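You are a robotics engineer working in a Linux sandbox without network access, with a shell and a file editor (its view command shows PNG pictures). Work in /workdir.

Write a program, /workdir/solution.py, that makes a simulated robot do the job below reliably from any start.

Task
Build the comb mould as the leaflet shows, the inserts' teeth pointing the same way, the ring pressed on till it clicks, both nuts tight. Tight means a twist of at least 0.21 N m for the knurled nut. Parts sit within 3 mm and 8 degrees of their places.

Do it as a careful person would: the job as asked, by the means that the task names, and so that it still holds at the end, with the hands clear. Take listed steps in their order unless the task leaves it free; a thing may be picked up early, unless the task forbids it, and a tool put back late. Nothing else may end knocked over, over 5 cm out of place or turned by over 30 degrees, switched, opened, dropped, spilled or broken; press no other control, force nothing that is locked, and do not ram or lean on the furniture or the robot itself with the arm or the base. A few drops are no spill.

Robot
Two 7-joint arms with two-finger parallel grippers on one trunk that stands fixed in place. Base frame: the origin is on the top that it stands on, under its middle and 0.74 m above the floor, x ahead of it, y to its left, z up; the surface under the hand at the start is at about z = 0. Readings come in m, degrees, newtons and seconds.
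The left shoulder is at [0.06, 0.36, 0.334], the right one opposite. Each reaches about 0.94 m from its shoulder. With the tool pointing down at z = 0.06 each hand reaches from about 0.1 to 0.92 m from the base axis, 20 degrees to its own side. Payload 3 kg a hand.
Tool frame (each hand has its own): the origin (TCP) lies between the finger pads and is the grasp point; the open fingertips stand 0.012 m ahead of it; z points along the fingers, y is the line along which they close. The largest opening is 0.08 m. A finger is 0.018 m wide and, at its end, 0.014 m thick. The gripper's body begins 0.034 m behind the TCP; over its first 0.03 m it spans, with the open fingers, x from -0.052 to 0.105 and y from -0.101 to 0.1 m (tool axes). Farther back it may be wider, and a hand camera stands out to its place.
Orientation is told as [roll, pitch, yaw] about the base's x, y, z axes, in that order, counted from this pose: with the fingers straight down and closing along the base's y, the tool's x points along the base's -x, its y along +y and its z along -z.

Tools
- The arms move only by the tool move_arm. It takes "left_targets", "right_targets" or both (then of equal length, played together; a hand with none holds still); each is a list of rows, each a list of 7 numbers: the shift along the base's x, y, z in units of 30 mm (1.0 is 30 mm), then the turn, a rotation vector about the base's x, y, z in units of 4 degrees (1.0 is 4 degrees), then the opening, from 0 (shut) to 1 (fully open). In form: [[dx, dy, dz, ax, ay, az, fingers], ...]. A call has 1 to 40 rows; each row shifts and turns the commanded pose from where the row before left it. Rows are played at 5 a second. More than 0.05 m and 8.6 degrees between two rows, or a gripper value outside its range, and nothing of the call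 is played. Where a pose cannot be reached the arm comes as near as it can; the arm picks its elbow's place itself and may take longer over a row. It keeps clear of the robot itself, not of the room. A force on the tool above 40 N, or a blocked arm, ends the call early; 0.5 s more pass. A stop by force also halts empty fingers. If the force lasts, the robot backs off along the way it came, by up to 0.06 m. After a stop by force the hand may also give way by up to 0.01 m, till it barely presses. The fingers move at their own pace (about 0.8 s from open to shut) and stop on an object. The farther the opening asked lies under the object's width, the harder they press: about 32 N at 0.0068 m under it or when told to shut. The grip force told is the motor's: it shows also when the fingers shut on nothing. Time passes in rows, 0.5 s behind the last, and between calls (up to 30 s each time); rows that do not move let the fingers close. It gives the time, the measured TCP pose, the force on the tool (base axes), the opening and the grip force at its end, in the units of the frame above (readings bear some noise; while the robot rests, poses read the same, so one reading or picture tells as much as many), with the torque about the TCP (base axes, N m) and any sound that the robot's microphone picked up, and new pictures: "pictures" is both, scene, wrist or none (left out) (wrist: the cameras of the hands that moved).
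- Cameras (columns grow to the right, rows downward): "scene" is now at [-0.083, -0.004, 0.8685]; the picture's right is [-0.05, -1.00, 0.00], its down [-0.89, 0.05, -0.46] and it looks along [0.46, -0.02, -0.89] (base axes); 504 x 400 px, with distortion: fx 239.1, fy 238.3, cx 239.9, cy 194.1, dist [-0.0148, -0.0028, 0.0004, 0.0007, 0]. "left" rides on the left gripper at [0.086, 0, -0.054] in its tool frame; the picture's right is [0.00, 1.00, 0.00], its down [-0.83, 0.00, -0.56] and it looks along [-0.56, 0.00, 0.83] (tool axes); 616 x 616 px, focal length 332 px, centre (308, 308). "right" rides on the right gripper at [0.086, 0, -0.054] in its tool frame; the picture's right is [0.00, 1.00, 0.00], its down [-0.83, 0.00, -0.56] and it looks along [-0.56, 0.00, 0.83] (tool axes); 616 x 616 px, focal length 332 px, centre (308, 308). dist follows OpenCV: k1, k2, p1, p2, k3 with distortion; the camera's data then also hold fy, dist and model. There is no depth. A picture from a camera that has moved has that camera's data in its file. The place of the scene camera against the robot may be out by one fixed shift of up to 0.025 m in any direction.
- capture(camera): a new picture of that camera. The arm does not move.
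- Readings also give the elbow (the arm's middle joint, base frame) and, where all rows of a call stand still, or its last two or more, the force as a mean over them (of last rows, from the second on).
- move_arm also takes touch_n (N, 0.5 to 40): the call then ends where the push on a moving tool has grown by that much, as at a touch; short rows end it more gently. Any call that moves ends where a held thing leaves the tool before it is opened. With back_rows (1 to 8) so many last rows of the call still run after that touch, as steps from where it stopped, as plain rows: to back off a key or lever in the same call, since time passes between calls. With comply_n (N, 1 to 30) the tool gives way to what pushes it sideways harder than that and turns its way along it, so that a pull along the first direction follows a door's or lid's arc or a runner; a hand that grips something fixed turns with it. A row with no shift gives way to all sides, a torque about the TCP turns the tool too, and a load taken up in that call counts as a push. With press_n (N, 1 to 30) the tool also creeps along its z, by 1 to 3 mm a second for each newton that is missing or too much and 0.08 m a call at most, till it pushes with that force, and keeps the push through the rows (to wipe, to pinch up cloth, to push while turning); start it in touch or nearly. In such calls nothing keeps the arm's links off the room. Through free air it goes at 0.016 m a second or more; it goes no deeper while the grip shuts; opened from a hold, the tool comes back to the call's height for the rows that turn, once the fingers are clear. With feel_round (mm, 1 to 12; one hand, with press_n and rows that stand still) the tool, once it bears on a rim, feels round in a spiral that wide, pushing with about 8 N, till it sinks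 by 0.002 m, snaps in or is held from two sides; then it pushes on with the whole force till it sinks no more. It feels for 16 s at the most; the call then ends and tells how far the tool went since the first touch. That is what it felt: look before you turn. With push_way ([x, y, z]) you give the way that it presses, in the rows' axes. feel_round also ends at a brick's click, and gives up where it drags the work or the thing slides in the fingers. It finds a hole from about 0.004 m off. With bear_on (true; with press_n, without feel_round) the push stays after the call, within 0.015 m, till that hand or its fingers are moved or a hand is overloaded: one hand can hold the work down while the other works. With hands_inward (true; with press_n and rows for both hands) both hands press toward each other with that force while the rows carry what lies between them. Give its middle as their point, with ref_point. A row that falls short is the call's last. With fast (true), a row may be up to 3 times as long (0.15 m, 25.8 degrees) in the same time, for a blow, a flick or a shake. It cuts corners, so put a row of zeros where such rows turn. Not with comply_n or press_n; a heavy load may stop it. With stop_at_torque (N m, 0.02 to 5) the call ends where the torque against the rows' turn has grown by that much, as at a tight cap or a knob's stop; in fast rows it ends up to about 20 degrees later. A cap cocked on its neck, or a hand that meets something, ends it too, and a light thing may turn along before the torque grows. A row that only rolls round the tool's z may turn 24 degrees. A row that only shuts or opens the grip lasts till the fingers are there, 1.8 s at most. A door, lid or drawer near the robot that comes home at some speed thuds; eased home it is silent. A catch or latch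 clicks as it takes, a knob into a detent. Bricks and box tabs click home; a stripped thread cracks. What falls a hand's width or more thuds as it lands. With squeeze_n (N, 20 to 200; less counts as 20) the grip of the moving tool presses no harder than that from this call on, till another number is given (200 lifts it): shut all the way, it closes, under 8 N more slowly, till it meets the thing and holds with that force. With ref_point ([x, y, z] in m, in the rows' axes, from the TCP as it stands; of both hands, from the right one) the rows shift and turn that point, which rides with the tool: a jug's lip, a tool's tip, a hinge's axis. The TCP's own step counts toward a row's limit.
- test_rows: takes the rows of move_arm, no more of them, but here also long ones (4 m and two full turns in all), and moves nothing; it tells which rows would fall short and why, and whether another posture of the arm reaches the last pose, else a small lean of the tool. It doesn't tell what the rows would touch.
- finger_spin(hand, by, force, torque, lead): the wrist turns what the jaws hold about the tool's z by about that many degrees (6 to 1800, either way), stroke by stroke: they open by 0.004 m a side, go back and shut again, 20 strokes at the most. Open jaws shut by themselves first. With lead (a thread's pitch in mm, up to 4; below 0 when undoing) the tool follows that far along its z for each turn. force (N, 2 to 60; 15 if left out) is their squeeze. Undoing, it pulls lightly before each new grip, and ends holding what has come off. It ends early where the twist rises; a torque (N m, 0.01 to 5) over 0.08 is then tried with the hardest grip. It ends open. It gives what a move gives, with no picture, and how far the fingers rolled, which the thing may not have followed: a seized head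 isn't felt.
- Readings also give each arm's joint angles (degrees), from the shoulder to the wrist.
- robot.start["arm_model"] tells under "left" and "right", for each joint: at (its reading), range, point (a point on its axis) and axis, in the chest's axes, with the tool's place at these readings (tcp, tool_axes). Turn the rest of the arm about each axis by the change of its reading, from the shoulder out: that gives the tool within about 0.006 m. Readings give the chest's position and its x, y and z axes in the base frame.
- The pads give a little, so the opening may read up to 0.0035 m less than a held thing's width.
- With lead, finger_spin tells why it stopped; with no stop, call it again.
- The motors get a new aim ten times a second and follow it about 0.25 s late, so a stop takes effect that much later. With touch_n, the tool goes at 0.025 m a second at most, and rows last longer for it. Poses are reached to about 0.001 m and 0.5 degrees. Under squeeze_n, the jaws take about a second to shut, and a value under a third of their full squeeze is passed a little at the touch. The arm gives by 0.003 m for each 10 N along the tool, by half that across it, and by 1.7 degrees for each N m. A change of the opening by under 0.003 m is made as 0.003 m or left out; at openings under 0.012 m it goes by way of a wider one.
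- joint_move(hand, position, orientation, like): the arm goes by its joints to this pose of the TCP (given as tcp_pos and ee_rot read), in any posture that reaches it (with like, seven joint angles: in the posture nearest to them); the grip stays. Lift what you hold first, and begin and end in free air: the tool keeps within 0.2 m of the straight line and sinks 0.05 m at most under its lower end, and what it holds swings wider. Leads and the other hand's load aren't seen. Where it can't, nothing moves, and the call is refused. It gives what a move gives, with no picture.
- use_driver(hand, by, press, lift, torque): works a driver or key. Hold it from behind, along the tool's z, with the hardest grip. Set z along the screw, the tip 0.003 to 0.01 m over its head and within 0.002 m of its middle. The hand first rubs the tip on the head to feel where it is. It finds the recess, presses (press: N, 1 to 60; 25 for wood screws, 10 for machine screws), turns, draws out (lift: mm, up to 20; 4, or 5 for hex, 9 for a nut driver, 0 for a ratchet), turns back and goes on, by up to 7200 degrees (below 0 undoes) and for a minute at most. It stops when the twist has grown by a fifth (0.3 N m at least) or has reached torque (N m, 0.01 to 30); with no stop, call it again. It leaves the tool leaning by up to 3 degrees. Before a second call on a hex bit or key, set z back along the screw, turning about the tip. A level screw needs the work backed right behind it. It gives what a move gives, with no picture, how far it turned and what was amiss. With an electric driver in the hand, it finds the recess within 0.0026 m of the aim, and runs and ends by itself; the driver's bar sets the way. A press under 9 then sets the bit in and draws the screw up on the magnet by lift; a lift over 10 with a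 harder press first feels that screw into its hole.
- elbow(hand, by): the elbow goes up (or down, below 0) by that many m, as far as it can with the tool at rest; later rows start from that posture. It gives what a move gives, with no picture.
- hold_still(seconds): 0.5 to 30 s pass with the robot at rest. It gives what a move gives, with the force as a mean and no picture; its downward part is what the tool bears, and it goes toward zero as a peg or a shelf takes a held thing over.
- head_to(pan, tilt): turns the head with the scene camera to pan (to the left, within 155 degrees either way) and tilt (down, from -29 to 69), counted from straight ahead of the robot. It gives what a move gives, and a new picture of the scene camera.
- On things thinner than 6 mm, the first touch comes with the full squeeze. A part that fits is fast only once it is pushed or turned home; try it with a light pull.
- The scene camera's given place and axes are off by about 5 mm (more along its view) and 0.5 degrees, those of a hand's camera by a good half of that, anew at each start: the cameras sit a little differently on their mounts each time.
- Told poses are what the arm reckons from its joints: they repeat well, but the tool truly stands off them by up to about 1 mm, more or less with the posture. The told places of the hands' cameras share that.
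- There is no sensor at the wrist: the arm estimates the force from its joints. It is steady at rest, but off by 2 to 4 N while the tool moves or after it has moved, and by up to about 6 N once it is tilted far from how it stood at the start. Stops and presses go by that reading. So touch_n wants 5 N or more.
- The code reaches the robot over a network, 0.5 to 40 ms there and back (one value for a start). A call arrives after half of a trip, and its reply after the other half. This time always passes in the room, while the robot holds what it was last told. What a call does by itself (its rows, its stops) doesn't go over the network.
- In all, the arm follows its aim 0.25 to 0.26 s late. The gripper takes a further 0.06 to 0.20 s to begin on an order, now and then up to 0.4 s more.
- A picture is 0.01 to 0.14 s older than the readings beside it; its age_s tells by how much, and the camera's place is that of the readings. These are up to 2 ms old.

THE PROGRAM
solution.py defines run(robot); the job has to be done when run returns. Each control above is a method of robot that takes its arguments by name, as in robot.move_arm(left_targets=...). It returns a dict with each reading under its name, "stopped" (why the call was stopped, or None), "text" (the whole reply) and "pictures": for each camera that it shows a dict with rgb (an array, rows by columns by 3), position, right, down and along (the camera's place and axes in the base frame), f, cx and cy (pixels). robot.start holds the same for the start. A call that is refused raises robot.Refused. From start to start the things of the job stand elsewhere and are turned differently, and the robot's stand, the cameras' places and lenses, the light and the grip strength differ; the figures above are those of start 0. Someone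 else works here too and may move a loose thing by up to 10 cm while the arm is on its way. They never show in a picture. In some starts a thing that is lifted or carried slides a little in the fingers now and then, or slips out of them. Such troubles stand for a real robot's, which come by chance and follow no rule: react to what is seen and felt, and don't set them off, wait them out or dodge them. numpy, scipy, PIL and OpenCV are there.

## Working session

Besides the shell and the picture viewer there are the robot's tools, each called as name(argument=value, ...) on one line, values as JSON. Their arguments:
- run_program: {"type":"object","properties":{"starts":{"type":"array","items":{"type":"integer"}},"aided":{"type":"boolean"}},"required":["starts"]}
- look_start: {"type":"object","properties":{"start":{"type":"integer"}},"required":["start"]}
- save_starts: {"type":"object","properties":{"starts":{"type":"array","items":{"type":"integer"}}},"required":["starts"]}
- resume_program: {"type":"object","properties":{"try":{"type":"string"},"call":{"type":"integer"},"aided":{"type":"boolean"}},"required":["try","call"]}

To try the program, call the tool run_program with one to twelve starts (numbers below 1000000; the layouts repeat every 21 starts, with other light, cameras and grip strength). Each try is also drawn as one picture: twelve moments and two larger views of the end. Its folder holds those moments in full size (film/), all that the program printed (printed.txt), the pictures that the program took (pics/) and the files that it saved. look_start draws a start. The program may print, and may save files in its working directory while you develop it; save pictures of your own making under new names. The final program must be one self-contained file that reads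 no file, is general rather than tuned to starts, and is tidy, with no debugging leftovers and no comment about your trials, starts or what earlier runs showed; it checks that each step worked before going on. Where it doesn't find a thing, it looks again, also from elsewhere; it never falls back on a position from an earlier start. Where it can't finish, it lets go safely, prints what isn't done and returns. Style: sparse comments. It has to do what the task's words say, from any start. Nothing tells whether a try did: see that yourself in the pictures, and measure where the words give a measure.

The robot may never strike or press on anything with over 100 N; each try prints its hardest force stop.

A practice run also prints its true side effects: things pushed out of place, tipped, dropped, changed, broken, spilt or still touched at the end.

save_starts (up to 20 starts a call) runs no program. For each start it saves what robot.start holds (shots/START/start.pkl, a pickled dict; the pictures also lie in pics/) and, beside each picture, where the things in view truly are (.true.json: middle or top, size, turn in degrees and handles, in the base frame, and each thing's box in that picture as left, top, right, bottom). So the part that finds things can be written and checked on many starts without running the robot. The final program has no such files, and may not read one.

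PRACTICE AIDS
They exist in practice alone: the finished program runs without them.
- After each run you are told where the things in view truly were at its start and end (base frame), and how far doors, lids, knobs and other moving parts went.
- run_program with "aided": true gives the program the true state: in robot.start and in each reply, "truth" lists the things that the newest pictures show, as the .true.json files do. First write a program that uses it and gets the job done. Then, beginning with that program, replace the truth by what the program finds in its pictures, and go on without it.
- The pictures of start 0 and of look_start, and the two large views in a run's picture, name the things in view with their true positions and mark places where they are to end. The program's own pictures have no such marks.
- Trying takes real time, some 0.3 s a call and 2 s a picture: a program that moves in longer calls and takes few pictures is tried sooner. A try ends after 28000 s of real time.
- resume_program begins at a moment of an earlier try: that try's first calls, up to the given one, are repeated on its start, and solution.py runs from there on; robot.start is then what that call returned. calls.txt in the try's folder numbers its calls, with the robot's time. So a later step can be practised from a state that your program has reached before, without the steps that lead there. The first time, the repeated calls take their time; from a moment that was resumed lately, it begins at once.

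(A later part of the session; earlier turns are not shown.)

```bash
cd /workdir; cat src/i_do.py; cat exp/debug.py; cat tools/build.py
```

```text
# ---------------------------------------------------------------- handling parts

TIGHT, PITCH, STROKE = 0.21, 1.25, 130
# How far above its seat a part that has to be made fast comes to rest.
FASTENED = {"ring": 0.003, "nut": 0.007}
CLOSE_UP = (8, 6, 4, 3, 2, 2)


def posture_for(arm, pose):
    q, valid = arm.chain.solve(pose[None])
    if not valid[0]:
        raise Trouble(f"a place is out of the {arm.name} arm's reach")
    return q[0]


def glances(cell, arm, pose, offsets, back=True):
    """Views from the reachable offsets (towards the camera, sideways, up) and at last from the tool pose itself."""
    q = posture_for(arm, pose)
    aside, valid = arm.chain.solve(np.array([shift(*d) @ pose for d in apply(turn(z=yaw_of(pose)), np.array(offsets))]), q)
    postures = [*aside[valid & (cell.space(arm).room(aside, arm.boxes()) > 0.012)]] + [q] * back
    views = []
    for posture in postures:
        arm.travel(posture)
        views.append(arm.look())
    return views


def gone(view, thing, others):
    """Should the view show the thing, and doesn't?"""
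    return len(outline(view, thing, others)[0]) > 30 and edge_scores([view], thing, thing.pose[None], others)[0] < FOUND / 2


def reach_for(cell, thing, grasp, footing):
    """Measures the part from close by and brings the open fingers down to it, along the footing's normal."""
    arm, planned, rise = grasp.arm, thing.pose, rise_at(cell, thing, thing.pose)
    local = grasp.tool @ shift(y=grasp.side)
    cell.other(arm).park()
    arm.set_fingers(opening_for(grasp))
    views = glances(cell, arm, up(planned @ local, rise, footing), [(-0.06, 0, 0.04)])
    search(views, thing, 0.01, 12, cell.obstacles())
    spread = sigma(5, 0.7, 0.1, 5) if thing.on_bench else sigma(5, 1, 2, 5)
    rating = confirm(views, thing, cell.obstacles(), spread=spread, reaches=CLOSE_UP)
    if rating < 0.85 * FOUND or gone(views[-1], thing, cell.obstacles()):
        thing.pose = planned
        cell.lose(thing, "isn't where it was")
    thing.level()
    if thing.spins:
        thing.pose = shift(*(thing.pose - planned)[:3, 3]) @ planned
    if np.abs(apply(thing.pose @ local, CORNERS * 0.05) - apply(planned @ local, CORNERS * 0.05)).max() > 0.005:
        raise Trouble(f"the {thing.kind} has moved a little")
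    above = arm.q
    arm.go(up(thing.pose @ local, rise - 0.005, footing))
    if not arm.move(thing.pose @ local, pace=0.005, touch_n=10):
        arm.chain.shun(above)
        cell.lose(thing, "or something near it was in the fingers' way")


def take(cell, plan):
    arm, thing, grasp = plan.grasp.arm, plan.thing, plan.grasp
    thing.pose = plan.pose
    reach_for(cell, thing, grasp, thing.footing)
    arm.set_fingers(0.0)
    note("held", round(arm.opening * 1e3, 1), round(grasp.width * 1e3, 1))
    if abs(arm.opening - grasp.width) > 0.004:
        arm.set_fingers(opening_for(grasp))
        cell.lose(thing, "didn't come between the fingers")
    along, _, deep = (inv(arm.tool) @ thing.pose @ grasp.tool)[:3, 3]
    arm.load, arm.grip = thing, shift(along, 0, deep) @ inv(grasp.tool)
    arm.grasp = grasp._replace(tool=inv(arm.grip), side=0.0)


def shove(cell, thing, push):
    reach_for(cell, thing, push.grasp, UPRIGHT)
    arm, begin = push.grasp.arm, push.grasp.arm.tool
    arm.move(shift(*push.way) @ arm.aim, pace=0.004, touch_n=24)
    thing.pose, thing.lost = shift(*(arm.tool - begin)[:3, 3]) @ thing.pose, True
    arm.go(shift(*-0.004 * unit(push.way)) @ arm.aim)
    arm.rise()


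def work_free(cell, thing):
    """For a part that no hand can get at: pushes it out, makes room around it, or takes it with little clearance."""
    push = shove_plan(cell, thing)
    fetch = None if push and push.helps else clearing_plan(cell, thing)
    if push and not fetch:
        note("== shove", thing.kind, push.way * 1e3, push.helps)
        shove(cell, thing, push)
    elif fetch := fetch or fetch_plan(cell, thing, slack=3.5 * MM):
        note("==", fetch.thing.kind, "clear", fetch.grasp.arm.name, round(float(fetch.cost), 1))
        take(cell, fetch)
    else:
        raise Trouble(f"no hand can get at the {thing.kind}")


def check_grip(cell, arm, view):
    """Measures how the load sits between the fingers; tells whether it has slid."""
    thing, view = arm.load, copy.copy(view)
    thing.pose, view.blind = view.tool @ inv(arm.grasp.tool), view.blind[:5]
    if thing.kind == "spring":
        view.keep_yellow()
    sway = 0.0 if thing.shape.round else 1.0
    slides = grid(span(-2 - 8 * sway, 2 + 8 * sway, 0.5), span(-4, 14, 0.5), span(-15 * sway, 15 * sway, 2.5))
    level = view.tool @ turn(y=-np.degrees(np.arcsin(-view.tool[2, 0])))
    poses = level @ np.array([shift(x * MM, 0, z * MM) @ turn(y=pitch) for x, z, pitch in slides]) @ inv(level) @ thing.pose
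    size = np.linalg.norm(slides * (2, 1, 0.7), axis=1)
    scores = edge_scores([view], thing, poses, cell.obstacles()) - 0.004 * size - 0.08 * (size > 1.4)
    slid = size[scores.argmax()] > 1.4
    spread = np.r_[0.7 * MM, 0.3 * MM, 0.4 * MM, np.radians([0.3, 1.0, 0.3])]
    if slid:
        thing.pose, spread = poses[scores.argmax()], spread * (1, 1, 3, 1, 1 + 2 * sway, 1)
    rating = confirm([view], thing, cell.obstacles(), spread=spread, axes=view.tool, reaches=CLOSE_UP[2:])
    arm.grip = inv(view.tool) @ thing.pose
    note("grip %.2f" % rating, slides[scores.argmax()] if slid else "", arm.grip @ arm.grasp.tool)
    if slid:
        arm.grasp = arm.grasp._replace(tool=inv(arm.grip))
    return slid


def put_down(cell, arm):
    """Sets the load down on a free spot of the bench."""
    thing, turned = arm.load, not arm.load.upright
    arm.rise()
    place = resting_place(cell, thing, arm.grasp)
    arm.travel(posture_for(arm, up(place, HOVER) @ inv(arm.grip)))
    above = arm.q
    if arm.move(up(place, 0.012) @ inv(arm.grip), pace=0.005, touch_n=10):
        arm.move(up(place, -0.004) @ inv(arm.grip), pace=0.002, touch_n=6)
    height = thing.pose[2, 3] - place[2, 3]
    note("put down", height * 1e3, place[:3, 3] * 1e3)
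    if height > 0.012:
        arm.chain.shun(above)
        raise Trouble("something lies on the free spot")
    arm.let_go()
    thing.pose, thing.stance = up(thing.pose, -height), arm.grasp.stance
    thing.level()
    thing.lost, thing.staged = turned and tilt_of(thing.stance) < 80, not turned
    if turned:
        arm.move(arm.aim @ shift(z=-0.02))
    arm.rise(max(HOVER, thing.extent[2] + 0.01))


def measure_mould(cell, views, step, screens=()):
    """Brings the base, all that sits on it, and the part that carries the next one up to date."""
    base = copy.copy(cell.base)
    others = [thing for thing in (*cell.obstacles(), *screens) if thing is not cell.base]
    search(views, base, 0.004, 2, others)
    rating = confirm(views, base, others, spread=sigma(3, 0.5, 0.1, 2), reaches=CLOSE_UP)
    base.level()
    note("base %.2f" % rating, inv(cell.base.pose) @ base.pose)
    if rating < FOUND:
        cell.base.lost = True
        raise Trouble("the base isn't where it was")
    cell.place_base(base.pose)
    host = cell.things_of(step.host)[0]
    if host is not cell.base:
        before = host.pose
        rating = confirm(views, host, [cell.base, *others], spread=sigma(0.7, 0.3, 0.1, 1), reaches=CLOSE_UP[2:])
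        host.pose = before @ flat(inv(before) @ host.pose)
        note("host %.2f" % rating, inv(base.pose) @ host.pose)


def size_up(cell, plan, step):
    """Views of the mould from the hand that is to bring the part, while it is empty and nothing is in the way."""
    arm = plan.grasp.arm
    cell.other(arm).park()
    arm.set_fingers(opening_for(plan.grasp))
    hover = up(seat_of(cell, step) @ turn(z=plan.yaw), OVER_STUDS - step.z * MM) @ plan.grasp.tool
    views = glances(cell, arm, hover, [(-0.05, 0.05, 0.02), (-0.03, -0.05, 0.02)])
    measure_mould(cell, views, step)
    return views


def bring_over(cell, plan, step, views):
    """Carries the load to just above its first contact; gives the plan, made anew if the load has slid."""
    arm, thing = plan.grasp.arm, plan.thing
    for _ in range(6):
        arm.rise()
        arm.travel(posture_for(arm, tool_over_seat(cell, plan, step, OVER_STUDS - step.z * MM)))
        arm.move(tool_over_seat(cell, plan, step, (step.lead + 8) * MM), touch_n=10)
        views = [*views, arm.look()]
        measure_mould(cell, views, step)
        if not check_grip(cell, arm, views[-1]):
            return plan
        plan = direct_plan(cell, thing, step, arm.grasp)
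        if plan is None:
            break
    raise Trouble(f"the {thing.kind} has slid too far in the fingers")


def tool_over_seat(cell, plan, step, height):
    return up(seat_of(cell, step) @ turn(z=plan.yaw), height) @ inv(plan.grasp.arm.grip)


def lower_in(cell, plan, step, depth):
    """Lowers the load to that height above its seat, feeling round wherever it bears on a rim."""
    arm, seat = plan.grasp.arm, seat_of(cell, step)

    def height():
        return plan.thing.pose[2, 3] - seat[2, 3]

    arm.go(tool_over_seat(cell, plan, step, (step.lead + 3) * MM))
    for force in (8, 14, 18, 22, 26):
        arm.move(up(arm.aim, (depth or -2 * MM) - height()), pace=0.002, touch_n=force)
        note("down", (inv(seat) @ plan.thing.pose)[:3, 3] * 1e3, arm.force)
        if height() < depth + (2.2 if force < 10 else 3.5) * MM:
            return
        # A light stop further down is the stud's shoulder, which only takes a firmer push.
        if force > 10 or height() > (step.lead - 6) * MM:
            reply = arm.rows(np.zeros((5, 6)), press_n=force + 2, feel_round=3, push_way=[0, 0, -1])
            note("felt", (inv(seat) @ plan.thing.pose)[:3, 3] * 1e3, (reply["stopped"] or "")[28:60])
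            if height() < depth + 2.2 * MM:
                return
    raise Trouble(f"the {step.kind} doesn't go down to its seat")


def sits(cell, thing, step):
    """Is the part on its seat? If so it is noted as seated."""
    seats = spun([seat_of(cell, step)], thing.shape.period or 360)
    seat = max(seats, key=lambda pose: pose[:2, 0] @ thing.pose[:2, 0])
    error = inv(seat) @ thing.pose
    in_place = np.abs(error[:2, 3]).max() < 2 * MM and -4 * MM < error[2, 3] < 2 * MM
    thing.seated = bool(in_place and tilt_of(error) < 4 and (thing.spins or abs(yaw_of(error)) < 5))
    note("SEAT", thing.seated, error)
    if thing.seated:
        thing.pose = seat @ flat(error)
    return thing.seated


def check_seat(cell, arm, thing, step, yaw):
    """Looks at the part that was just let go, and tells whether it sits."""
    thing.lost = True
    arm.rise()
    views = [arm.look(), *glances(cell, arm, arm.aim, [(-0.03, 0.05, 0.02), (-0.03, -0.05, 0.02)], back=False)]
    thing.pose = seat_of(cell, step) @ turn(z=yaw)
    measure_mould(cell, views, step, [thing])
    thing.pose = seat = seat_of(cell, step) @ turn(z=yaw)
    poses = np.array([up(seat, height * MM) for height in span(-1, step.lead + 2, 0.5)])
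    thing.pose = poses[edge_scores(views, thing, poses, cell.obstacles()).argmax()]
    rating = confirm(views, thing, cell.obstacles(), spread=sigma(1, 1, 2, 3), reaches=CLOSE_UP)
    note("seen %.2f" % rating)
    if rating < 0.9 * FOUND:
        cell.lose(thing, "isn't on its seat")
    thing.lost = False
    return sits(cell, thing, step)


def press_ring(cell, arm):
    """Pushes the ring down, harder each time, till it is heard to click."""
    for force in (14, 22, 30, 30):
        if not cell.clicks:
            arm.rows(np.zeros((12, 6)), press_n=force)
            note("press", force, arm.tool[2, 3] * 1e3, cell.clicks)
    return bool(cell.clicks)


def stroke(arm, axis, grip, twist):
    """One turn of the wrist on the nut; tells what stopped it, if anything.

    The wrist is wound back first, since near its limit the elbow would swing out.
    """
    arm.go(axis @ turn(z=yaw_of(arm.tool @ DOWN)) @ DOWN)
    sense = np.sign(arm.chain.frames(arm.q)[0, 6, 2, 2])
    back = STROKE / 2 + sense * (15 - np.degrees(arm.q[6]))
    arm.rows([(0, 0, 0, 0, 0, back / 4 / 14)] * 14)
    reply = arm.call("finger_spin", hand=arm.name, by=STROKE, force=grip, torque=twist, lead=PITCH)
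    arm.fingers = arm.grasp.width + FINGER_GAP
    note("spun", np.degrees(arm.q).astype(int), (arm.tool - axis)[:3, 3] * 1e3, reply["fingers rolled"], reply["stopped"])
    return reply["stopped"]


def run_down(cell, arm, step):
    """Spins the nut down its stud and pulls it up; tells whether it is tight."""
    axis = shift(*arm.tool[:2, 3], (seat_of(cell, step) @ inv(arm.grip))[2, 3] + 0.002)

    def spin(grips, twist):
        stops = (stroke(arm, axis, grip, twist) for grip in grips)
        return "torque asked for" in next(filter(None, stops), "")

    arm.let_go()
    spin([20] * 18 + [60] * 6, 1.4 * TIGHT)
    # Weak fingers slip on the knurl before they reach the higher twist; the lower one then has to be met.
    return spin([60], 2.1 * TIGHT) or spin([60] * 6, 1.2 * TIGHT)


def started(cell, thing, step):
    """Is it a ring or a nut that is on already, and needs only to be made fast?"""
    error = inv(seat_of(cell, step)) @ thing.pose
    return step.kind in FASTENED and np.hypot(*error[:2, 3]) < 3 * MM and error[2, 3] < 9 * MM and tilt_of(error) < 10


def set_in(cell, plan, step):
    arm, thing = plan.grasp.arm, plan.thing
    views = [] if started(cell, thing, step) else size_up(cell, plan, step)
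    take(cell, plan)
    if views:
        plan = bring_over(cell, plan, step, views)
        cell.clicks = 0
        lower_in(cell, plan, step, FASTENED.get(step.kind, plan.drop))
    fast = press_ring(cell, arm) if step.kind == "ring" else run_down(cell, arm, step) if step.kind == "nut" else True
    arm.let_go()
    thing.seated = check_seat(cell, arm, thing, step, plan.yaw) and fast
    return thing.seated


def advance(cell, step):
    """Makes one move towards the step; tells whether the step is done."""
    seat_line = np.array([up(seat_of(cell, step), h * MM)[:3, 3] for h in span(0, step.lead, 4)])
    if cell.base.lost:
        cell.look_for(cell.base, seat_line)
        return False
    for arm in cell.arms:
        if arm.load:
            put_down(cell, arm)
        arm.rise()
    checkpoint(cell, step)
    loose = [thing for thing in cell.things_of(step.kind) if not thing.seated]
    for thing in loose:
        if thing.lost and cell.look_for(thing, seat_line) and step.kind not in FASTENED and sits(cell, thing, step):
            return True
    loose = [thing for thing in loose if not thing.lost]
    if not loose:
        raise Trouble(f"the {step.kind} can't be found")
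    loose = [t for t in loose if cell.over_mould(t.pose)] or [t for t in loose if not t.upright] or loose
    direct = min(filter(None, (direct_plan(cell, thing, step) for thing in loose)), key=lambda p: p.cost, default=None)
    fetch = None
    if direct is None or direct.cost > DEAR and not (direct.thing.staged or started(cell, direct.thing, step)):
        fetch = min(filter(None, (fetch_plan(cell, thing) for thing in loose)), key=lambda p: p.cost, default=None)
    if direct and not fetch:
        note("==", step.kind, "direct", direct.grasp.arm.name, round(float(direct.cost), 1), direct.drop)
        return set_in(cell, direct, step)
    if fetch:
        note("==", fetch.thing.kind, "fetch", fetch.grasp.arm.name, round(float(fetch.cost), 1), int(np.degrees(np.arcsin((fetch.pose @ fetch.grasp.tool)[2, 0]))))
        take(cell, fetch)
    else:
        work_free(cell, loose[0])
    return False


def attempt(action, tries):
    """Repeats the action till it tells of success."""
    for _ in range(tries):
        try:
            if action():
                return True
        except Trouble as trouble:
            print(f"Trying again: {trouble}.")
    return False


def withdraw(cell):
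    for arm in cell.arms:
        if arm.load:
            put_down(cell, arm)
        arm.rise()
        arm.park()
    return True


def build(cell, steps):
    left = list(itertools.dropwhile(lambda step: attempt(lambda: advance(cell, step), 20), steps))
    attempt(lambda: withdraw(cell), 4)
    print("Not done: " + ", ".join(step.kind for step in left) + "." if left else "The mould is built.")


def run(robot):
    cell = Cell(robot)
    if attempt(cell.survey, 3):
        build(cell, STEPS)
    else:
        print("Nothing is done: the bench couldn't be looked over.")


import pickle,time,os,traceback,base64
np.set_printoptions(precision=1,suppress=True,linewidth=170)
_CROPS=[]; _LOG=[]; _NOTES=[]; _N=[0]; _STATES={}; _ON=[False]
def _fmt(x):
    if isinstance(x,np.ndarray) and x.shape==(4,4): return '(%.1f %.1f %.1f|%.1f %.1f %.1f)'%(*x[:3,3]*1e3,*np.degrees(rotvec_of(x)))
    return '%.3g'%x if isinstance(x,float) else str(x)
_T=[0]; _Q={}; _TRUTH={}
def note(*a): _NOTES.append('%d %.0fs '%(_N[0],_T[0])+' '.join(map(_fmt,a)))
_print=print
def print(*a): note('PRINT',*a); _print(_N[0],*a)
def checkpoint(cell,step):
    T=cell.things; idx=lambda t:None if t is None else [x is t for x in T].index(True)
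    _STATES[_N[0]]=dict(step=STEPS.index(step),things=[(t.kind,t.pose,t.stance,t.seated,t.lost) for t in T],
        tape=cell.tape.pose,leaflet=cell.leaflet.pose,model=cell.robot.start['arm_model'],
        arms=[dict(error=a.eye.error,sighted=a.eye.sighted,load=idx(a.load),grasp=a.grasp and tuple(a.grasp)[1:],
                   own={k:getattr(a,k) for k in ('bias','fingers','parked','aim','mount','grip')}) for a in cell.arms])
    note('checkpoint',step.kind)
def _restore(robot,S):
    robot.start=dict(robot.start,arm_model=S['model'])
    pic=dict(right=[1,0,0],down=[0,1,0],along=[0,0,1],position=[0,0,0],f=1,cx=1,cy=1,rgb=np.zeros((4,4,3)))
    robot.start['pictures']=dict(left=pic,right=pic); c=Cell(robot); T=[]
    c.tape=Thing('tape',S['tape'],tape_shape()); c.leaflet=Thing('leaflet',S['leaflet'],leaflet_shape()); c.surveyed=True
    for k,p,st,se,m in S['things']:
        t=Thing(k,p,stance=UPRIGHT if st is None else st); t.seated=se; T.append(t); c.things.append(t); t.lost=m
        if k=='base': c.base=t
    for a,d in zip(c.arms,S['arms']):
        a.eye.error,a.eye.sighted=d['error'],d['sighted']; a.__dict__.update(d['own']); a.read(robot.start)
        a.load=None if d['load'] is None else T[d['load']]; a.grasp=d['grasp'] and Grasp(a,*d['grasp'])
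    for a in c.arms: a.chain.fence(JAMB@inv(c.tape.pose))
    _ON[0]=True
    return c
def _overlay(view,t,others,size=250):
    uv=np.clip(view.project(apply(t.pose,t.shape.rows[:,:3])),0,615); c=(uv.max(0)+uv.min(0))/2
    r=np.ptp(uv,axis=0).max()/2+22; s=size/2/r
    M=np.array([[-s,0,size/2+s*c[0]],[0,-s,size/2+s*c[1]]])
    im=cv2.warpAffine(view.rgb,M,(size,size),flags=cv2.INTER_CUBIC); im=(255*(im/255.)**.65).astype('u1')
    for q in view.project(apply(t.pose,outline(view,t,others)[0]))@M[:,:2].T+M[:,2]: cv2.circle(im,tuple((q*16).astype(int)),9,(255,0,255),-1,cv2.LINE_AA,4)
    return im
_confirm=confirm
def _pack(v): return dict(call=getattr(v,'call',0),told=v.told,mount=v.mount,blind=v.blind,error=v.eye.error.copy(),focal=v.focal,middle=v.middle)
def confirm(views,thing,others,**how):
    before=thing.pose.copy(); r=_confirm(views,thing,others,**how)
    if _ON[0]:
        _LOG.append(dict(call=_N[0],kind=thing.kind,stance=thing.stance,before=before,after=thing.pose.copy(),rating=r,how=how,views=[_pack(v) for v in views],others=[(o.kind,o.pose.copy()) for o in others if o is not thing]))
        if 'spread' in how and 'axes' not in how and how['spread'][0]>.004 and 'reaches' in how: note('see',thing.kind,'%.2f'%r,thing.pose[:3,3]*1e3)
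    return r
_look=Arm.look
def _lk(self):
    v=_look(self); v.call=_N[0]; return v
Arm.look=_lk
_survey=Cell.survey
def _sv(self):
    _survey(self); _ON[0]=True; note('found',len(self.things),[(a.eye.error[:3]*1e3,a.bias[:3,3]*1e3) for a in self.arms]); return True
Cell.survey=_sv
_CELL=[None]; _init=Cell.__init__
def _in(self,r): _CELL[0]=self; _init(self,r)
Cell.__init__=_in
class _Count:
    def __init__(s,r): s._r=r; s.start=r.start; s.Refused=r.Refused
    def __getattr__(s,k):
        f=getattr(s._r,k)
        def g(**a):
            _N[0]+=1; r=f(**a); _T[0]=r.get('time_s',_T[0])
            st=r.get('stopped') or ''
            if k=='capture': _TRUTH[_N[0]]=r.get('truth')
            if k=='joint_move':
                got=np.array(r[a['hand']+'_joint angles'])
                if np.abs(got-a['like']).max()>7: note('stopped DEVIATES',a['hand'],'from',_Q.get(a['hand']),'asked',np.array(a['like']),'got',got)
            for h in HANDS:
                if h+'_joint angles' in r: _Q[h]=np.array(r[h+'_joint angles'])
            if st and (not ('touch_n' in a or 'press_n' in a or k=='finger_spin') or any(w in st for w in ('limit','blocked','40 N'))): note('stopped',k,{x:a[x] for x in ('touch_n','press_n') if x in a},st[:170],r.get('left_joint angles'),r.get('right_joint angles'))
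            if 'left_joint angles' in r and _CELL[0] and hasattr(_CELL[0],'arms') and r['left_joint angles'][0]>np.degrees(_CELL[0].arms[0].chain.high[0])+2.5: note('stopped J1',k,r['left_joint angles'])
            extra=[l for l in r.get('text','').split('\n') if 'sound' in l or 'heard' in l]
            if extra: note('SOUND',extra)
            return r
        return g
_run=run
_RESUME=None
def _experiment(cell,S): build(cell,STEPS[S['step']:])
def run(robot):
    t=time.time(); robot=_Count(robot)
    try:
        if _RESUME:
            _N[0],S=pickle.loads(base64.b64decode(_RESUME)); _experiment(_restore(robot,S),S)
        else: _run(robot)
    except SystemExit: pass
    except Exception: print(traceback.format_exc()[-700:])
    _print('done',[t.kind[:3] for t in _CELL[0].things if not t.seated],[t.kind for t in _CELL[0].things if t.lost])
    pickle.dump((_LOG,_STATES),open('log.pkl','wb')); open('notes.txt','w').write('\n'.join(_NOTES)+'\n'); _print('real s',round(time.time()-t))
import glob,sys
src=''.join(open(f).read() for f in sorted(glob.glob('/workdir/src/*.py')))
for extra in sys.argv[1:]: src+='\n\n'+open(extra).read()
open('/workdir/solution.py','w').write(src)
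print(src.count('\n'),'lines')
```

```bash
cd /workdir; python tools/build.py exp/debug.py && python -c "import solution"; cat tools/sum.py | head -40; nproc; free -g | head -2
```

```text
2188 lines
# sum.py RUNPREFIX: compact digest of notes
import sys,glob,re
for run in sorted(glob.glob('/workdir/runs/'+sys.argv[1]+'*')):
    try: L=open(run+'/notes.txt').read().split('\n')
    except FileNotFoundError: print(run,'no notes'); continue
    print('#####',run.split('/')[-1],L[-2].split()[:2])
    for l in L:
        if re.search(r'PRINT|SLIP|refused|stopped|SEAT False|felt|shove|SOUND.*(thud|crack)|grip \S+ \[',l): print(' ',l[:int(sys.argv[2]) if len(sys.argv)>2 else 130].replace('PRINT Trying again:','!'))
2
               total        used        free      shared  buff/cache   available
Mem:               3           0           3           0           0           3
```

run_program(starts=[168,169,172,173,175,176,180,181,182,183,186,188])

```text
start 168: the program ran to its end; ended at 1537 s after 847 calls; force stops 0; side effects: none; picture: runs/049_start168/film.png
truly, at the start (base frame, m): mould base middle [0.519, 0.04, 0.049], turned -178.0 degrees; ejector plate middle [0.407, -0.223, 0.024], turned -178.0 degrees; spacer block middle [0.211, -0.082, 0.016], turned -74.0 degrees; return spring middle [0.52, -0.074, 0.011], turned 135.0 degrees; spacer block middle [0.109, 0.061, 0.016], turned 150.0 degrees; cavity plate middle [0.302, 0.121, 0.008], turned -180.0 degrees; brass comb insert middle [0.303, -0.28, 0.007], turned -52.0 degrees; copper comb insert middle [0.143, 0.202, 0.007], turned -67.0 degrees; guide bush middle [0.782, -0.06, 0.007], turned 174.0 degrees; top plate middle [0.74, 0.259, 0.01], turned 100.0 degrees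; sprue bush middle [0.625, -0.064, 0.012], turned 4.0 degrees; locating ring middle [0.858, -0.048, 0.006], turned 21.0 degrees; knurled nut middle [0.819, 0.053, 0.008], turned 150.0 degrees; knurled nut middle [0.41, -0.114, 0.008], turned -156.0 degrees; leaflet middle [0.432, 0.293, 0.133], turned 1.0 degrees; bush stand middle [0.745, 0.035, 0.007], turned 0.0 degrees
truly, at the end (base frame, m): mould base middle [0.519, 0.039, 0.049], turned -178.0 degrees; ejector plate middle [0.519, 0.04, 0.04], turned -179.0 degrees; spacer block middle [0.453, 0.037, 0.032], turned 2.0 degrees; spacer block middle [0.585, 0.041, 0.032], turned -178.0 degrees; cavity plate middle [0.519, 0.04, 0.056], turned 2.0 degrees; copper comb insert middle [0.544, 0.041, 0.065], turned 2.0 degrees; top plate middle [0.519, 0.04, 0.074], turned -178.0 degrees; sprue bush middle [0.519, 0.041, 0.084], turned -166.0 degrees; locating ring middle [0.519, 0.04, 0.09], turned 158.0 degrees; knurled nut middle [0.585, 0.041, 0.092], turned 30.0 degrees; knurled nut middle [0.453, 0.037, 0.092], turned 152.0 degrees
847 The mould is built.
done ['sta'] []
real s 1972

start 169: the program ran to its end; ended at 1789 s after 1012 calls; force stops 0; side effects: none; picture: runs/049_start169/film.png
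truly, at the start (base frame, m): mould base middle [0.493, 0.016, 0.049], turned -91.0 degrees; ejector plate middle [0.197, -0.231, 0.024], turned -110.0 degrees; spacer block middle [0.171, 0.084, 0.016], turned 0.0 degrees; return spring middle [0.603, -0.048, 0.011], turned -18.0 degrees; spacer block middle [0.381, -0.09, 0.016], turned -105.0 degrees; return spring middle [0.625, 0.069, 0.011], turned -111.0 degrees; cavity plate middle [0.315, 0.012, 0.008], turned -14.0 degrees; brass comb insert middle [0.506, -0.211, 0.007], turned -122.0 degrees; copper comb insert middle [0.249, -0.131, 0.007], turned 174.0 degrees; guide bush middle [0.635, 0.118, 0.007], turned 82.0 degrees; guide bush middle [0.477, 0.194, 0.007], turned 87.0 degrees; top plate middle [0.815, 0.302, 0.01], turned 39.0 degrees; sprue bush middle [0.85, 0.003, 0.012], turned -11.0 degrees; locating ring middle [0.841, 0.099, 0.006], turned 152.0 degrees; knurled nut middle [0.712, 0.037, 0.008], turned -25.0 degrees; knurled nut middle [0.753, -0.073, 0.008], turned 35.0 degrees
truly, at the end (base frame, m): mould base middle [0.493, 0.016, 0.049], turned -91.0 degrees; ejector plate middle [0.493, 0.016, 0.04], turned -91.0 degrees; spacer block middle [0.491, -0.05, 0.032], turned -91.0 degrees; spacer block middle [0.494, 0.082, 0.032], turned -91.0 degrees; cavity plate middle [0.493, 0.016, 0.056], turned -91.0 degrees; top plate middle [0.493, 0.017, 0.074], turned 89.0 degrees; sprue bush middle [0.492, 0.017, 0.084], turned 145.0 degrees; locating ring middle [0.493, 0.017, 0.09], turned 26.0 degrees; knurled nut middle [0.495, 0.082, 0.092], turned 112.0 degrees; knurled nut middle [0.491, -0.05, 0.092], turned -161.0 degrees
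297 Trying again: the brass isn't where it was.
493 Trying again: the top slipped out.
579 Trying again: the sprue slipped out.
1012 The mould is built.
done ['sta'] []
real s 2751

start 172: the program ran to its end; ended at 1769 s after 963 calls; force stops 0; side effects: none; picture: runs/049_start172/film.png
truly, at the start (base frame, m): mould base middle [0.708, -0.175, 0.049], turned 145.0 degrees; ejector plate middle [0.345, 0.007, 0.024], turned -26.0 degrees; spacer block middle [0.136, -0.165, 0.016], turned 3.0 degrees; return spring middle [0.491, -0.073, 0.011], turned -82.0 degrees; spacer block middle [0.185, -0.02, 0.016], turned 34.0 degrees; cavity plate middle [0.324, 0.137, 0.008], turned -25.0 degrees; brass comb insert middle [0.434, -0.09, 0.007], turned 36.0 degrees; copper comb insert middle [0.308, -0.151, 0.007], turned -154.0 degrees; guide bush middle [0.646, 0.059, 0.007], turned -76.0 degrees; top plate middle [0.761, 0.108, 0.01], turned 8.0 degrees; sprue bush middle [0.781, 0.214, 0.012], turned 41.0 degrees; locating ring middle [0.57, 0.015, 0.006], turned -31.0 degrees; knurled nut middle [0.606, 0.119, 0.008], turned -12.0 degrees; knurled nut middle [0.454, 0.124, 0.008], turned -69.0 degrees; leaflet middle [0.459, 0.32, 0.133], turned -3.0 degrees; bush stand middle [0.795, 0.035, 0.007], turned 0.0 degrees
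truly, at the end (base frame, m): mould base middle [0.708, -0.175, 0.049], turned 145.0 degrees; ejector plate middle [0.708, -0.175, 0.04], turned 145.0 degrees; spacer block middle [0.762, -0.213, 0.032], turned 145.0 degrees; spacer block middle [0.654, -0.138, 0.032], turned 145.0 degrees; cavity plate middle [0.708, -0.175, 0.056], turned 145.0 degrees; top plate middle [0.709, -0.175, 0.074], turned 145.0 degrees; locating ring middle [0.709, -0.175, 0.09], turned -53.0 degrees; knurled nut middle [0.762, -0.213, 0.092], turned -70.0 degrees; knurled nut middle [0.654, -0.137, 0.092], turned 40.0 degrees
513 Trying again: the sprue isn't where it was.
963 The mould is built.
done ['sta'] []
real s 2624

start 173: the program ran to its end; ended at 1444 s after 798 calls; force stops 0; side effects: none; picture: runs/049_start173/film.png
truly, at the start (base frame, m): mould base middle [0.442, 0.053, 0.049], turned -8.0 degrees; ejector plate middle [0.256, -0.044, 0.024], turned 76.0 degrees; spacer block middle [0.337, -0.064, 0.016], turned -81.0 degrees; return spring middle [0.646, -0.058, 0.011], turned 98.0 degrees; spacer block middle [0.169, 0.228, 0.016], turned -171.0 degrees; cavity plate middle [0.237, 0.083, 0.008], turned -12.0 degrees; brass comb insert middle [0.519, -0.07, 0.007], turned 174.0 degrees; copper comb insert middle [0.083, -0.101, 0.007], turned 23.0 degrees; guide bush middle [0.72, -0.124, 0.007], turned -86.0 degrees; guide bush middle [0.457, -0.141, 0.007], turned -125.0 degrees; top plate middle [0.802, 0.121, 0.01], turned 170.0 degrees; sprue bush middle [0.727, -0.057, 0.012], turned -72.0 degrees; locating ring middle [0.581, -0.213, 0.006], turned 60.0 degrees; knurled nut middle [0.619, 0.134, 0.008], turned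 101.0 degrees; knurled nut middle [0.597, -0.043, 0.008], turned 165.0 degrees; leaflet middle [0.466, 0.313, 0.133], turned 6.0 degrees
truly, at the end (base frame, m): mould base middle [0.442, 0.053, 0.049], turned -8.0 degrees; ejector plate middle [0.442, 0.053, 0.04], turned -8.0 degrees; spacer block middle [0.377, 0.061, 0.032], turned -8.0 degrees; spacer block middle [0.507, 0.043, 0.032], turned 173.0 degrees; cavity plate middle [0.442, 0.053, 0.056], turned -8.0 degrees; top plate middle [0.443, 0.052, 0.074], turned 172.0 degrees; sprue bush middle [0.443, 0.052, 0.084], turned 108.0 degrees; locating ring middle [0.443, 0.052, 0.09], turned -88.0 degrees; knurled nut middle [0.377, 0.062, 0.092], turned 44.0 degrees; knurled nut middle [0.507, 0.044, 0.092], turned -1.0 degrees
798 The mould is built.
done ['sta'] []
real s 1888

start 175: the program ran to its end; ended at 675 s after 435 calls; force stops 0; side effects: none; picture: runs/049_start175/film.png
truly, at the start (base frame, m): mould base middle [0.513, 0.077, 0.049], turned 154.0 degrees; ejector plate middle [0.147, -0.055, 0.024], turned -76.0 degrees; spacer block middle [0.547, -0.142, 0.016], turned 151.0 degrees; spacer block middle [0.349, 0.139, 0.016], turned -27.0 degrees; return spring middle [0.25, -0.029, 0.011], turned 12.0 degrees; cavity plate middle [0.162, 0.115, 0.008], turned -104.0 degrees; brass comb insert middle [0.401, -0.146, 0.007], turned 166.0 degrees; copper comb insert middle [0.348, -0.067, 0.007], turned 159.0 degrees; guide bush middle [0.709, 0.032, 0.007], turned -11.0 degrees; guide bush middle [0.899, 0.226, 0.007], turned 81.0 degrees; top plate middle [0.713, -0.214, 0.01], turned 117.0 degrees; sprue bush middle [0.704, 0.128, 0.012],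 turned -75.0 degrees; locating ring middle [0.823, -0.032, 0.006], turned 28.0 degrees; knurled nut middle [0.897, -0.113, 0.008], turned 134.0 degrees; knurled nut middle [0.655, -0.032, 0.008], turned -86.0 degrees; leaflet middle [0.503, 0.301, 0.133], turned -2.0 degrees
truly, at the end (base frame, m): mould base middle [0.512, 0.075, 0.049], turned 152.0 degrees; ejector plate middle [0.512, 0.075, 0.04], turned -28.0 degrees; spacer block middle [0.454, 0.105, 0.032], turned 152.0 degrees; spacer block middle [0.571, 0.044, 0.032], turned 154.0 degrees; cavity plate middle [0.512, 0.075, 0.056], turned -27.0 degrees; brass comb insert middle [0.49, 0.086, 0.065], turned -27.0 degrees; copper comb insert middle [0.534, 0.063, 0.065], turned -27.0 degrees; guide bush middle [0.454, 0.105, 0.071], turned 163.0 degrees; guide bush middle [0.899, 0.226, 0.007], turned 81.0 degrees; top plate middle [0.713, -0.214, 0.01], turned 117.0 degrees; sprue bush middle [0.704, 0.128, 0.012], turned -75.0 degrees; locating ring middle [0.823, -0.032, 0.006], turned 28.0 degrees; knurled nut middle [0.897, -0.113, 0.008], turned 134.0 degrees; knurled nut middle [0.655, -0.032, 0.008], turned -86.0 degrees
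309 Trying again: the brass slipped out.
434 Trying again: no hand can get at the bush.
434 Trying again: no hand can get at the bush.
434 Trying again: no hand can get at the bush.
434 Trying again: no hand can get at the bush.
434 Trying again: no hand can get at the bush.
434 Trying again: no hand can get at the bush.
434 Trying again: no hand can get at the bush.
434 Trying again: no hand can get at the bush.
434 Trying again: no hand can get at the bush.
434 Trying again: no hand can get at the bush.
434 Trying again: no hand can get at the bush.
434 Trying again: no hand can get at the bush.
434 Trying again: no hand can get at the bush.
434 Trying again: no hand can get at the bush.
434 Trying again: no hand can get at the bush.
434 Trying again: no hand can get at the bush.
434 Trying again: no hand can get at the bush.
434 Trying again: no hand can get at the bush.
434 Trying again: no hand can get at the bush.
434 Trying again: no hand can get at the bush.
435 Not done: bush, top, sprue, ring, nut, nut.
done ['top', 'sta', 'rin', 'nut', 'nut', 'bus', 'spr'] []
real s 1500

start 176: the program ran to its end; ended at 1508 s after 837 calls; force stops 0; side effects: none; picture: runs/049_start176/film.png
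truly, at the start (base frame, m): mould base middle [0.541, 0.04, 0.049], turned -10.0 degrees; ejector plate middle [0.314, 0.006, 0.024], turned 153.0 degrees; spacer block middle [0.459, -0.2, 0.016], turned 25.0 degrees; spacer block middle [0.148, -0.017, 0.016], turned 69.0 degrees; cavity plate middle [0.313, 0.161, 0.008], turned 3.0 degrees; brass comb insert middle [0.598, -0.147, 0.007], turned 144.0 degrees; copper comb insert middle [0.162, -0.209, 0.007], turned 84.0 degrees; guide bush middle [0.42, -0.065, 0.007], turned 71.0 degrees; guide bush middle [0.487, 0.154, 0.007], turned -9.0 degrees; top plate middle [0.731, -0.133, 0.01], turned 130.0 degrees; sprue bush middle [0.867, -0.022, 0.012], turned 15.0 degrees; locating ring middle [0.602, -0.064, 0.006], turned 18.0 degrees; knurled nut middle [0.717, 0.249, 0.008], turned 69.0 degrees; knurled nut middle [0.616, 0.149, 0.008], turned -140.0 degrees; leaflet middle [0.432, 0.317, 0.133], turned 1.0 degrees
truly, at the end (base frame, m): mould base middle [0.541, 0.04, 0.049], turned -10.0 degrees; ejector plate middle [0.541, 0.04, 0.04], turned -10.0 degrees; spacer block middle [0.476, 0.05, 0.032], turned 170.0 degrees; spacer block middle [0.606, 0.028, 0.032], turned 171.0 degrees; cavity plate middle [0.541, 0.04, 0.056], turned 170.0 degrees; top plate middle [0.541, 0.04, 0.074], turned -10.0 degrees; sprue bush middle [0.541, 0.041, 0.084], turned -174.0 degrees; locating ring middle [0.541, 0.04, 0.09], turned -114.0 degrees; knurled nut middle [0.606, 0.028, 0.092], turned 136.0 degrees; knurled nut middle [0.476, 0.051, 0.092], turned 81.0 degrees
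837 The mould is built.
done ['sta'] []
real s 1902

start 180: the program ran to its end; ended at 1398 s after 794 calls; force stops 0; side effects: none; picture: runs/049_start180/film.png
truly, at the start (base frame, m): mould base middle [0.332, 0.164, 0.049], turned -172.0 degrees; ejector plate middle [0.429, 0.384, 0.024], turned -64.0 degrees; spacer block middle [0.412, 0.546, 0.016], turned -75.0 degrees; return spring middle [0.537, 0.155, 0.011], turned 37.0 degrees; spacer block middle [0.192, 0.227, 0.016], turned -178.0 degrees; return spring middle [0.486, 0.515, 0.011], turned 124.0 degrees; cavity plate middle [0.549, 0.404, 0.008], turned -80.0 degrees; brass comb insert middle [0.547, 0.27, 0.007], turned 83.0 degrees; copper comb insert middle [0.408, 0.651, 0.007], turned -134.0 degrees; top plate middle [0.612, -0.11, 0.01], turned 5.0 degrees; sprue bush middle [0.504, 0.015, 0.012], turned -100.0 degrees; locating ring middle [0.241, -0.097, 0.006], turned -125.0 degrees; knurled nut middle [0.482, 0.226, 0.008], turned 141.0 degrees; knurled nut middle [0.332, 0.038, 0.008], turned 34.0 degrees; bush stand middle [0.435, -0.095, 0.007], turned -90.0 degrees; leaflet middle [0.734, 0.236, 0.133], turned -89.0 degrees
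truly, at the end (base frame, m): mould base middle [0.332, 0.164, 0.049], turned -172.0 degrees; ejector plate middle [0.332, 0.165, 0.04], turned 8.0 degrees; spacer block middle [0.267, 0.156, 0.032], turned -172.0 degrees; spacer block middle [0.397, 0.173, 0.032], turned 8.0 degrees; cavity plate middle [0.333, 0.165, 0.056], turned 8.0 degrees; brass comb insert middle [0.307, 0.161, 0.065], turned 8.0 degrees; copper comb insert middle [0.357, 0.168, 0.065], turned 8.0 degrees; guide bush middle [0.398, 0.173, 0.071], turned -15.0 degrees; top plate middle [0.333, 0.163, 0.074], turned 8.0 degrees; sprue bush middle [0.333, 0.164, 0.084], turned -74.0 degrees; locating ring middle [0.333, 0.163, 0.09], turned -67.0 degrees; knurled nut middle [0.267, 0.155, 0.092], turned -43.0 degrees; knurled nut middle [0.397, 0.174, 0.092], turned -45.0 degrees
435 Trying again: the bush slipped out.
794 The mould is built.
done ['sta'] []
real s 1900

start 181: the program ran to its end; ended at 1740 s after 940 calls; force stops 0; side effects: none; picture: runs/049_start181/film.png
truly, at the start (base frame, m): mould base middle [0.37, -0.068, 0.049], turned 48.0 degrees; ejector plate middle [0.353, -0.254, 0.024], turned -30.0 degrees; spacer block middle [0.09, 0.064, 0.016], turned -155.0 degrees; return spring middle [0.516, -0.066, 0.011], turned 154.0 degrees; spacer block middle [0.118, -0.178, 0.016], turned -123.0 degrees; cavity plate middle [0.328, 0.259, 0.008], turned 55.0 degrees; brass comb insert middle [0.124, 0.128, 0.007], turned 144.0 degrees; copper comb insert middle [0.287, 0.055, 0.007], turned -164.0 degrees; guide bush middle [0.425, -0.188, 0.007], turned 177.0 degrees; guide bush middle [0.48, -0.144, 0.007], turned 19.0 degrees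; top plate middle [0.649, -0.274, 0.01], turned 140.0 degrees; sprue bush middle [0.647, -0.179, 0.012], turned 130.0 degrees; locating ring middle [0.486, -0.363, 0.006], turned 88.0 degrees; knurled nut middle [0.648, -0.404, 0.008], turned -29.0 degrees; knurled nut middle [0.517, -0.299, 0.008], turned 63.0 degrees; leaflet middle [0.6, 0.055, 0.133], turned -43.0 degrees
truly, at the end (base frame, m): mould base middle [0.37, -0.068, 0.049], turned 48.0 degrees; ejector plate middle [0.369, -0.068, 0.04], turned -131.0 degrees; spacer block middle [0.325, -0.117, 0.032], turned 48.0 degrees; spacer block middle [0.413, -0.019, 0.032], turned 48.0 degrees; cavity plate middle [0.37, -0.068, 0.056], turned -132.0 degrees; guide bush middle [0.413, -0.018, 0.071], turned -117.0 degrees; top plate middle [0.369, -0.067, 0.074], turned -132.0 degrees; sprue bush middle [0.369, -0.067, 0.084], turned 81.0 degrees; locating ring middle [0.369, -0.067, 0.09], turned 130.0 degrees; knurled nut middle [0.414, -0.019, 0.092], turned 8.0 degrees; knurled nut middle [0.326, -0.117, 0.092], turned 75.0 degrees
525 Trying again: the sprue isn't where it was.
940 The mould is built.
done ['sta'] []
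real s 2720

start 182: the program ran to its end; ended at 1585 s after 918 calls; force stops 0; side effects: none; picture: runs/049_start182/film.png
truly, at the start (base frame, m): mould base middle [0.44, 0.056, 0.049], turned 6.0 degrees; ejector plate middle [0.294, -0.216, 0.024], turned -145.0 degrees; spacer block middle [0.251, -0.022, 0.016], turned 71.0 degrees; spacer block middle [0.226, 0.083, 0.016], turned -58.0 degrees; cavity plate middle [0.194, 0.157, 0.008], turned -2.0 degrees; brass comb insert middle [0.1, -0.017, 0.007], turned 104.0 degrees; copper comb insert middle [0.148, -0.151, 0.007], turned 137.0 degrees; guide bush middle [0.813, -0.016, 0.007], turned 100.0 degrees; guide bush middle [0.527, 0.145, 0.007], turned -17.0 degrees; top plate middle [0.465, -0.17, 0.01], turned -7.0 degrees; sprue bush middle [0.651, -0.143, 0.012], turned -101.0 degrees; locating ring middle [0.804, 0.142, 0.006], turned 45.0 degrees; knurled nut middle [0.605, 0.077, 0.008], turned -132.0 degrees; knurled nut middle [0.702, 0.099, 0.008], turned 113.0 degrees; leaflet middle [0.394, 0.321, 0.133], turned 1.0 degrees; bush stand middle [0.695, 0.035, 0.007], turned 0.0 degrees
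truly, at the end (base frame, m): mould base middle [0.44, 0.056, 0.049], turned 5.0 degrees; ejector plate middle [0.44, 0.056, 0.04], turned -175.0 degrees; spacer block middle [0.375, 0.05, 0.032], turned -174.0 degrees; spacer block middle [0.506, 0.062, 0.032], turned 5.0 degrees; cavity plate middle [0.44, 0.056, 0.056], turned 5.0 degrees; guide bush middle [0.506, 0.063, 0.071], turned -6.0 degrees; guide bush middle [0.375, 0.051, 0.071], turned 63.0 degrees; top plate middle [0.441, 0.057, 0.074], turned -175.0 degrees; sprue bush middle [0.441, 0.057, 0.084], turned 106.0 degrees; locating ring middle [0.441, 0.057, 0.09], turned -23.0 degrees; knurled nut middle [0.374, 0.05, 0.092], turned -32.0 degrees; knurled nut middle [0.506, 0.063, 0.092], turned -81.0 degrees
440 Trying again: the copper slipped out.
918 The mould is built.
done ['sta'] []
real s 2034

start 183: the program ran to its end; ended at 1451 s after 849 calls; force stops 0; side effects: none; picture: runs/049_start183/film.png
truly, at the start (base frame, m): mould base middle [0.448, 0.185, 0.049], turned -87.0 degrees; ejector plate middle [0.306, 0.209, 0.024], turned 120.0 degrees; spacer block middle [0.415, 0.358, 0.016], turned -133.0 degrees; return spring middle [0.408, 0.429, 0.011], turned -86.0 degrees; spacer block middle [0.412, 0.621, 0.016], turned -70.0 degrees; return spring middle [0.46, 0.532, 0.011], turned -158.0 degrees; cavity plate middle [0.552, 0.365, 0.008], turned -88.0 degrees; copper comb insert middle [0.383, 0.509, 0.007], turned 119.0 degrees; top plate middle [0.506, -0.18, 0.01], turned 97.0 degrees; sprue bush middle [0.423, -0.25, 0.012], turned 77.0 degrees; locating ring middle [0.31, 0.068, 0.006], turned 166.0 degrees; knurled nut middle [0.392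, 0.016, 0.008], turned -17.0 degrees; knurled nut middle [0.359, -0.165, 0.008], turned 34.0 degrees; leaflet middle [0.71, 0.309, 0.133], turned -87.0 degrees; bush stand middle [0.435, -0.095, 0.007], turned -90.0 degrees
truly, at the end (base frame, m): mould base middle [0.447, 0.185, 0.049], turned -87.0 degrees; ejector plate middle [0.447, 0.185, 0.04], turned 93.0 degrees; spacer block middle [0.45, 0.119, 0.032], turned 93.0 degrees; spacer block middle [0.443, 0.251, 0.032], turned -87.0 degrees; cavity plate middle [0.447, 0.185, 0.056], turned -87.0 degrees; top plate middle [0.448, 0.185, 0.074], turned 93.0 degrees; sprue bush middle [0.448, 0.185, 0.084], turned -53.0 degrees; locating ring middle [0.448, 0.185, 0.09], turned -162.0 degrees; knurled nut middle [0.451, 0.119, 0.092], turned 72.0 degrees; knurled nut middle [0.444, 0.251, 0.092], turned -8.0 degrees
578 Trying again: the ring slipped out.
610 Trying again: the ring slipped out.
849 The mould is built.
done ['sta'] []
real s 1854

start 186: the program ran to its end; ended at 1453 s after 808 calls; force stops 0; side effects: none; picture: runs/049_start186/film.png
truly, at the start (base frame, m): mould base middle [0.532, 0.03, 0.049], turned -5.0 degrees; ejector plate middle [0.546, -0.135, 0.024], turned 77.0 degrees; spacer block middle [0.525, 0.166, 0.016], turned 143.0 degrees; return spring middle [0.463, -0.123, 0.011], turned -155.0 degrees; spacer block middle [0.389, 0.06, 0.016], turned 11.0 degrees; return spring middle [0.24, -0.12, 0.011], turned -85.0 degrees; cavity plate middle [0.208, 0.149, 0.008], turned -173.0 degrees; brass comb insert middle [0.367, -0.082, 0.007], turned 128.0 degrees; copper comb insert middle [0.378, 0.137, 0.007], turned 59.0 degrees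; guide bush middle [0.614, -0.053, 0.007], turned 123.0 degrees; guide bush middle [0.72, -0.052, 0.007], turned -44.0 degrees; top plate middle [0.771, 0.124, 0.01], turned 5.0 degrees; sprue bush middle [0.688, 0.047, 0.012], turned 155.0 degrees; locating ring middle [0.881, 0.24, 0.006], turned -59.0 degrees; knurled nut middle [0.869, -0.103, 0.008], turned -149.0 degrees; knurled nut middle [0.603, 0.121, 0.008], turned -122.0 degrees
truly, at the end (base frame, m): mould base middle [0.532, 0.03, 0.049], turned -5.0 degrees; ejector plate middle [0.533, 0.031, 0.04], turned 175.0 degrees; spacer block middle [0.598, 0.025, 0.032], turned -5.0 degrees; spacer block middle [0.467, 0.035, 0.032], turned -4.0 degrees; cavity plate middle [0.533, 0.031, 0.056], turned -5.0 degrees; top plate middle [0.533, 0.031, 0.074], turned 175.0 degrees; sprue bush middle [0.533, 0.031, 0.084], turned 19.0 degrees; locating ring middle [0.533, 0.031, 0.09], turned -102.0 degrees; knurled nut middle [0.598, 0.025, 0.092], turned -176.0 degrees; knurled nut middle [0.467, 0.036, 0.092], turned 165.0 degrees
350 Trying again: the copper slipped out.
808 The mould is built.
done ['sta'] []
real s 1720

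start 188: the program ran to its end; ended at 1370 s after 787 calls; force stops 0; side effects: none; picture: runs/049_start188/film.png
truly, at the start (base frame, m): mould base middle [0.572, 0.034, 0.049], turned 2.0 degrees; ejector plate middle [0.374, -0.039, 0.024], turned -38.0 degrees; spacer block middle [0.123, -0.075, 0.016], turned -72.0 degrees; spacer block middle [0.373, -0.131, 0.016], turned 51.0 degrees; cavity plate middle [0.176, 0.227, 0.008], turned -101.0 degrees; brass comb insert middle [0.457, 0.137, 0.007], turned -37.0 degrees; copper comb insert middle [0.2, -0.133, 0.007], turned 122.0 degrees; guide bush middle [0.846, 0.03, 0.007], turned -29.0 degrees; top plate middle [0.79, 0.187, 0.01], turned 95.0 degrees; sprue bush middle [0.605, -0.057, 0.012], turned 45.0 degrees; locating ring middle [0.741, -0.063, 0.006], turned -7.0 degrees; knurled nut middle [0.649, -0.155, 0.008], turned -152.0 degrees; knurled nut middle [0.564, 0.124, 0.008], turned 0.0 degrees; leaflet middle [0.497, 0.303, 0.133], turned 6.0 degrees; bush stand middle [0.795, 0.035, 0.007], turned 0.0 degrees
truly, at the end (base frame, m): mould base middle [0.571, 0.033, 0.049], turned 2.0 degrees; ejector plate middle [0.571, 0.033, 0.04], turned 2.0 degrees; spacer block middle [0.638, 0.035, 0.032], turned 2.0 degrees; spacer block middle [0.505, 0.03, 0.032], turned -177.0 degrees; cavity plate middle [0.571, 0.032, 0.056], turned -178.0 degrees; top plate middle [0.57, 0.032, 0.074], turned -178.0 degrees; sprue bush middle [0.571, 0.032, 0.084], turned 39.0 degrees; locating ring middle [0.57, 0.032, 0.09], turned 5.0 degrees; knurled nut middle [0.505, 0.03, 0.092], turned 56.0 degrees; knurled nut middle [0.637, 0.036, 0.092], turned 23.0 degrees
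787 The mould is built.
done ['sta'] []
real s 1761
```

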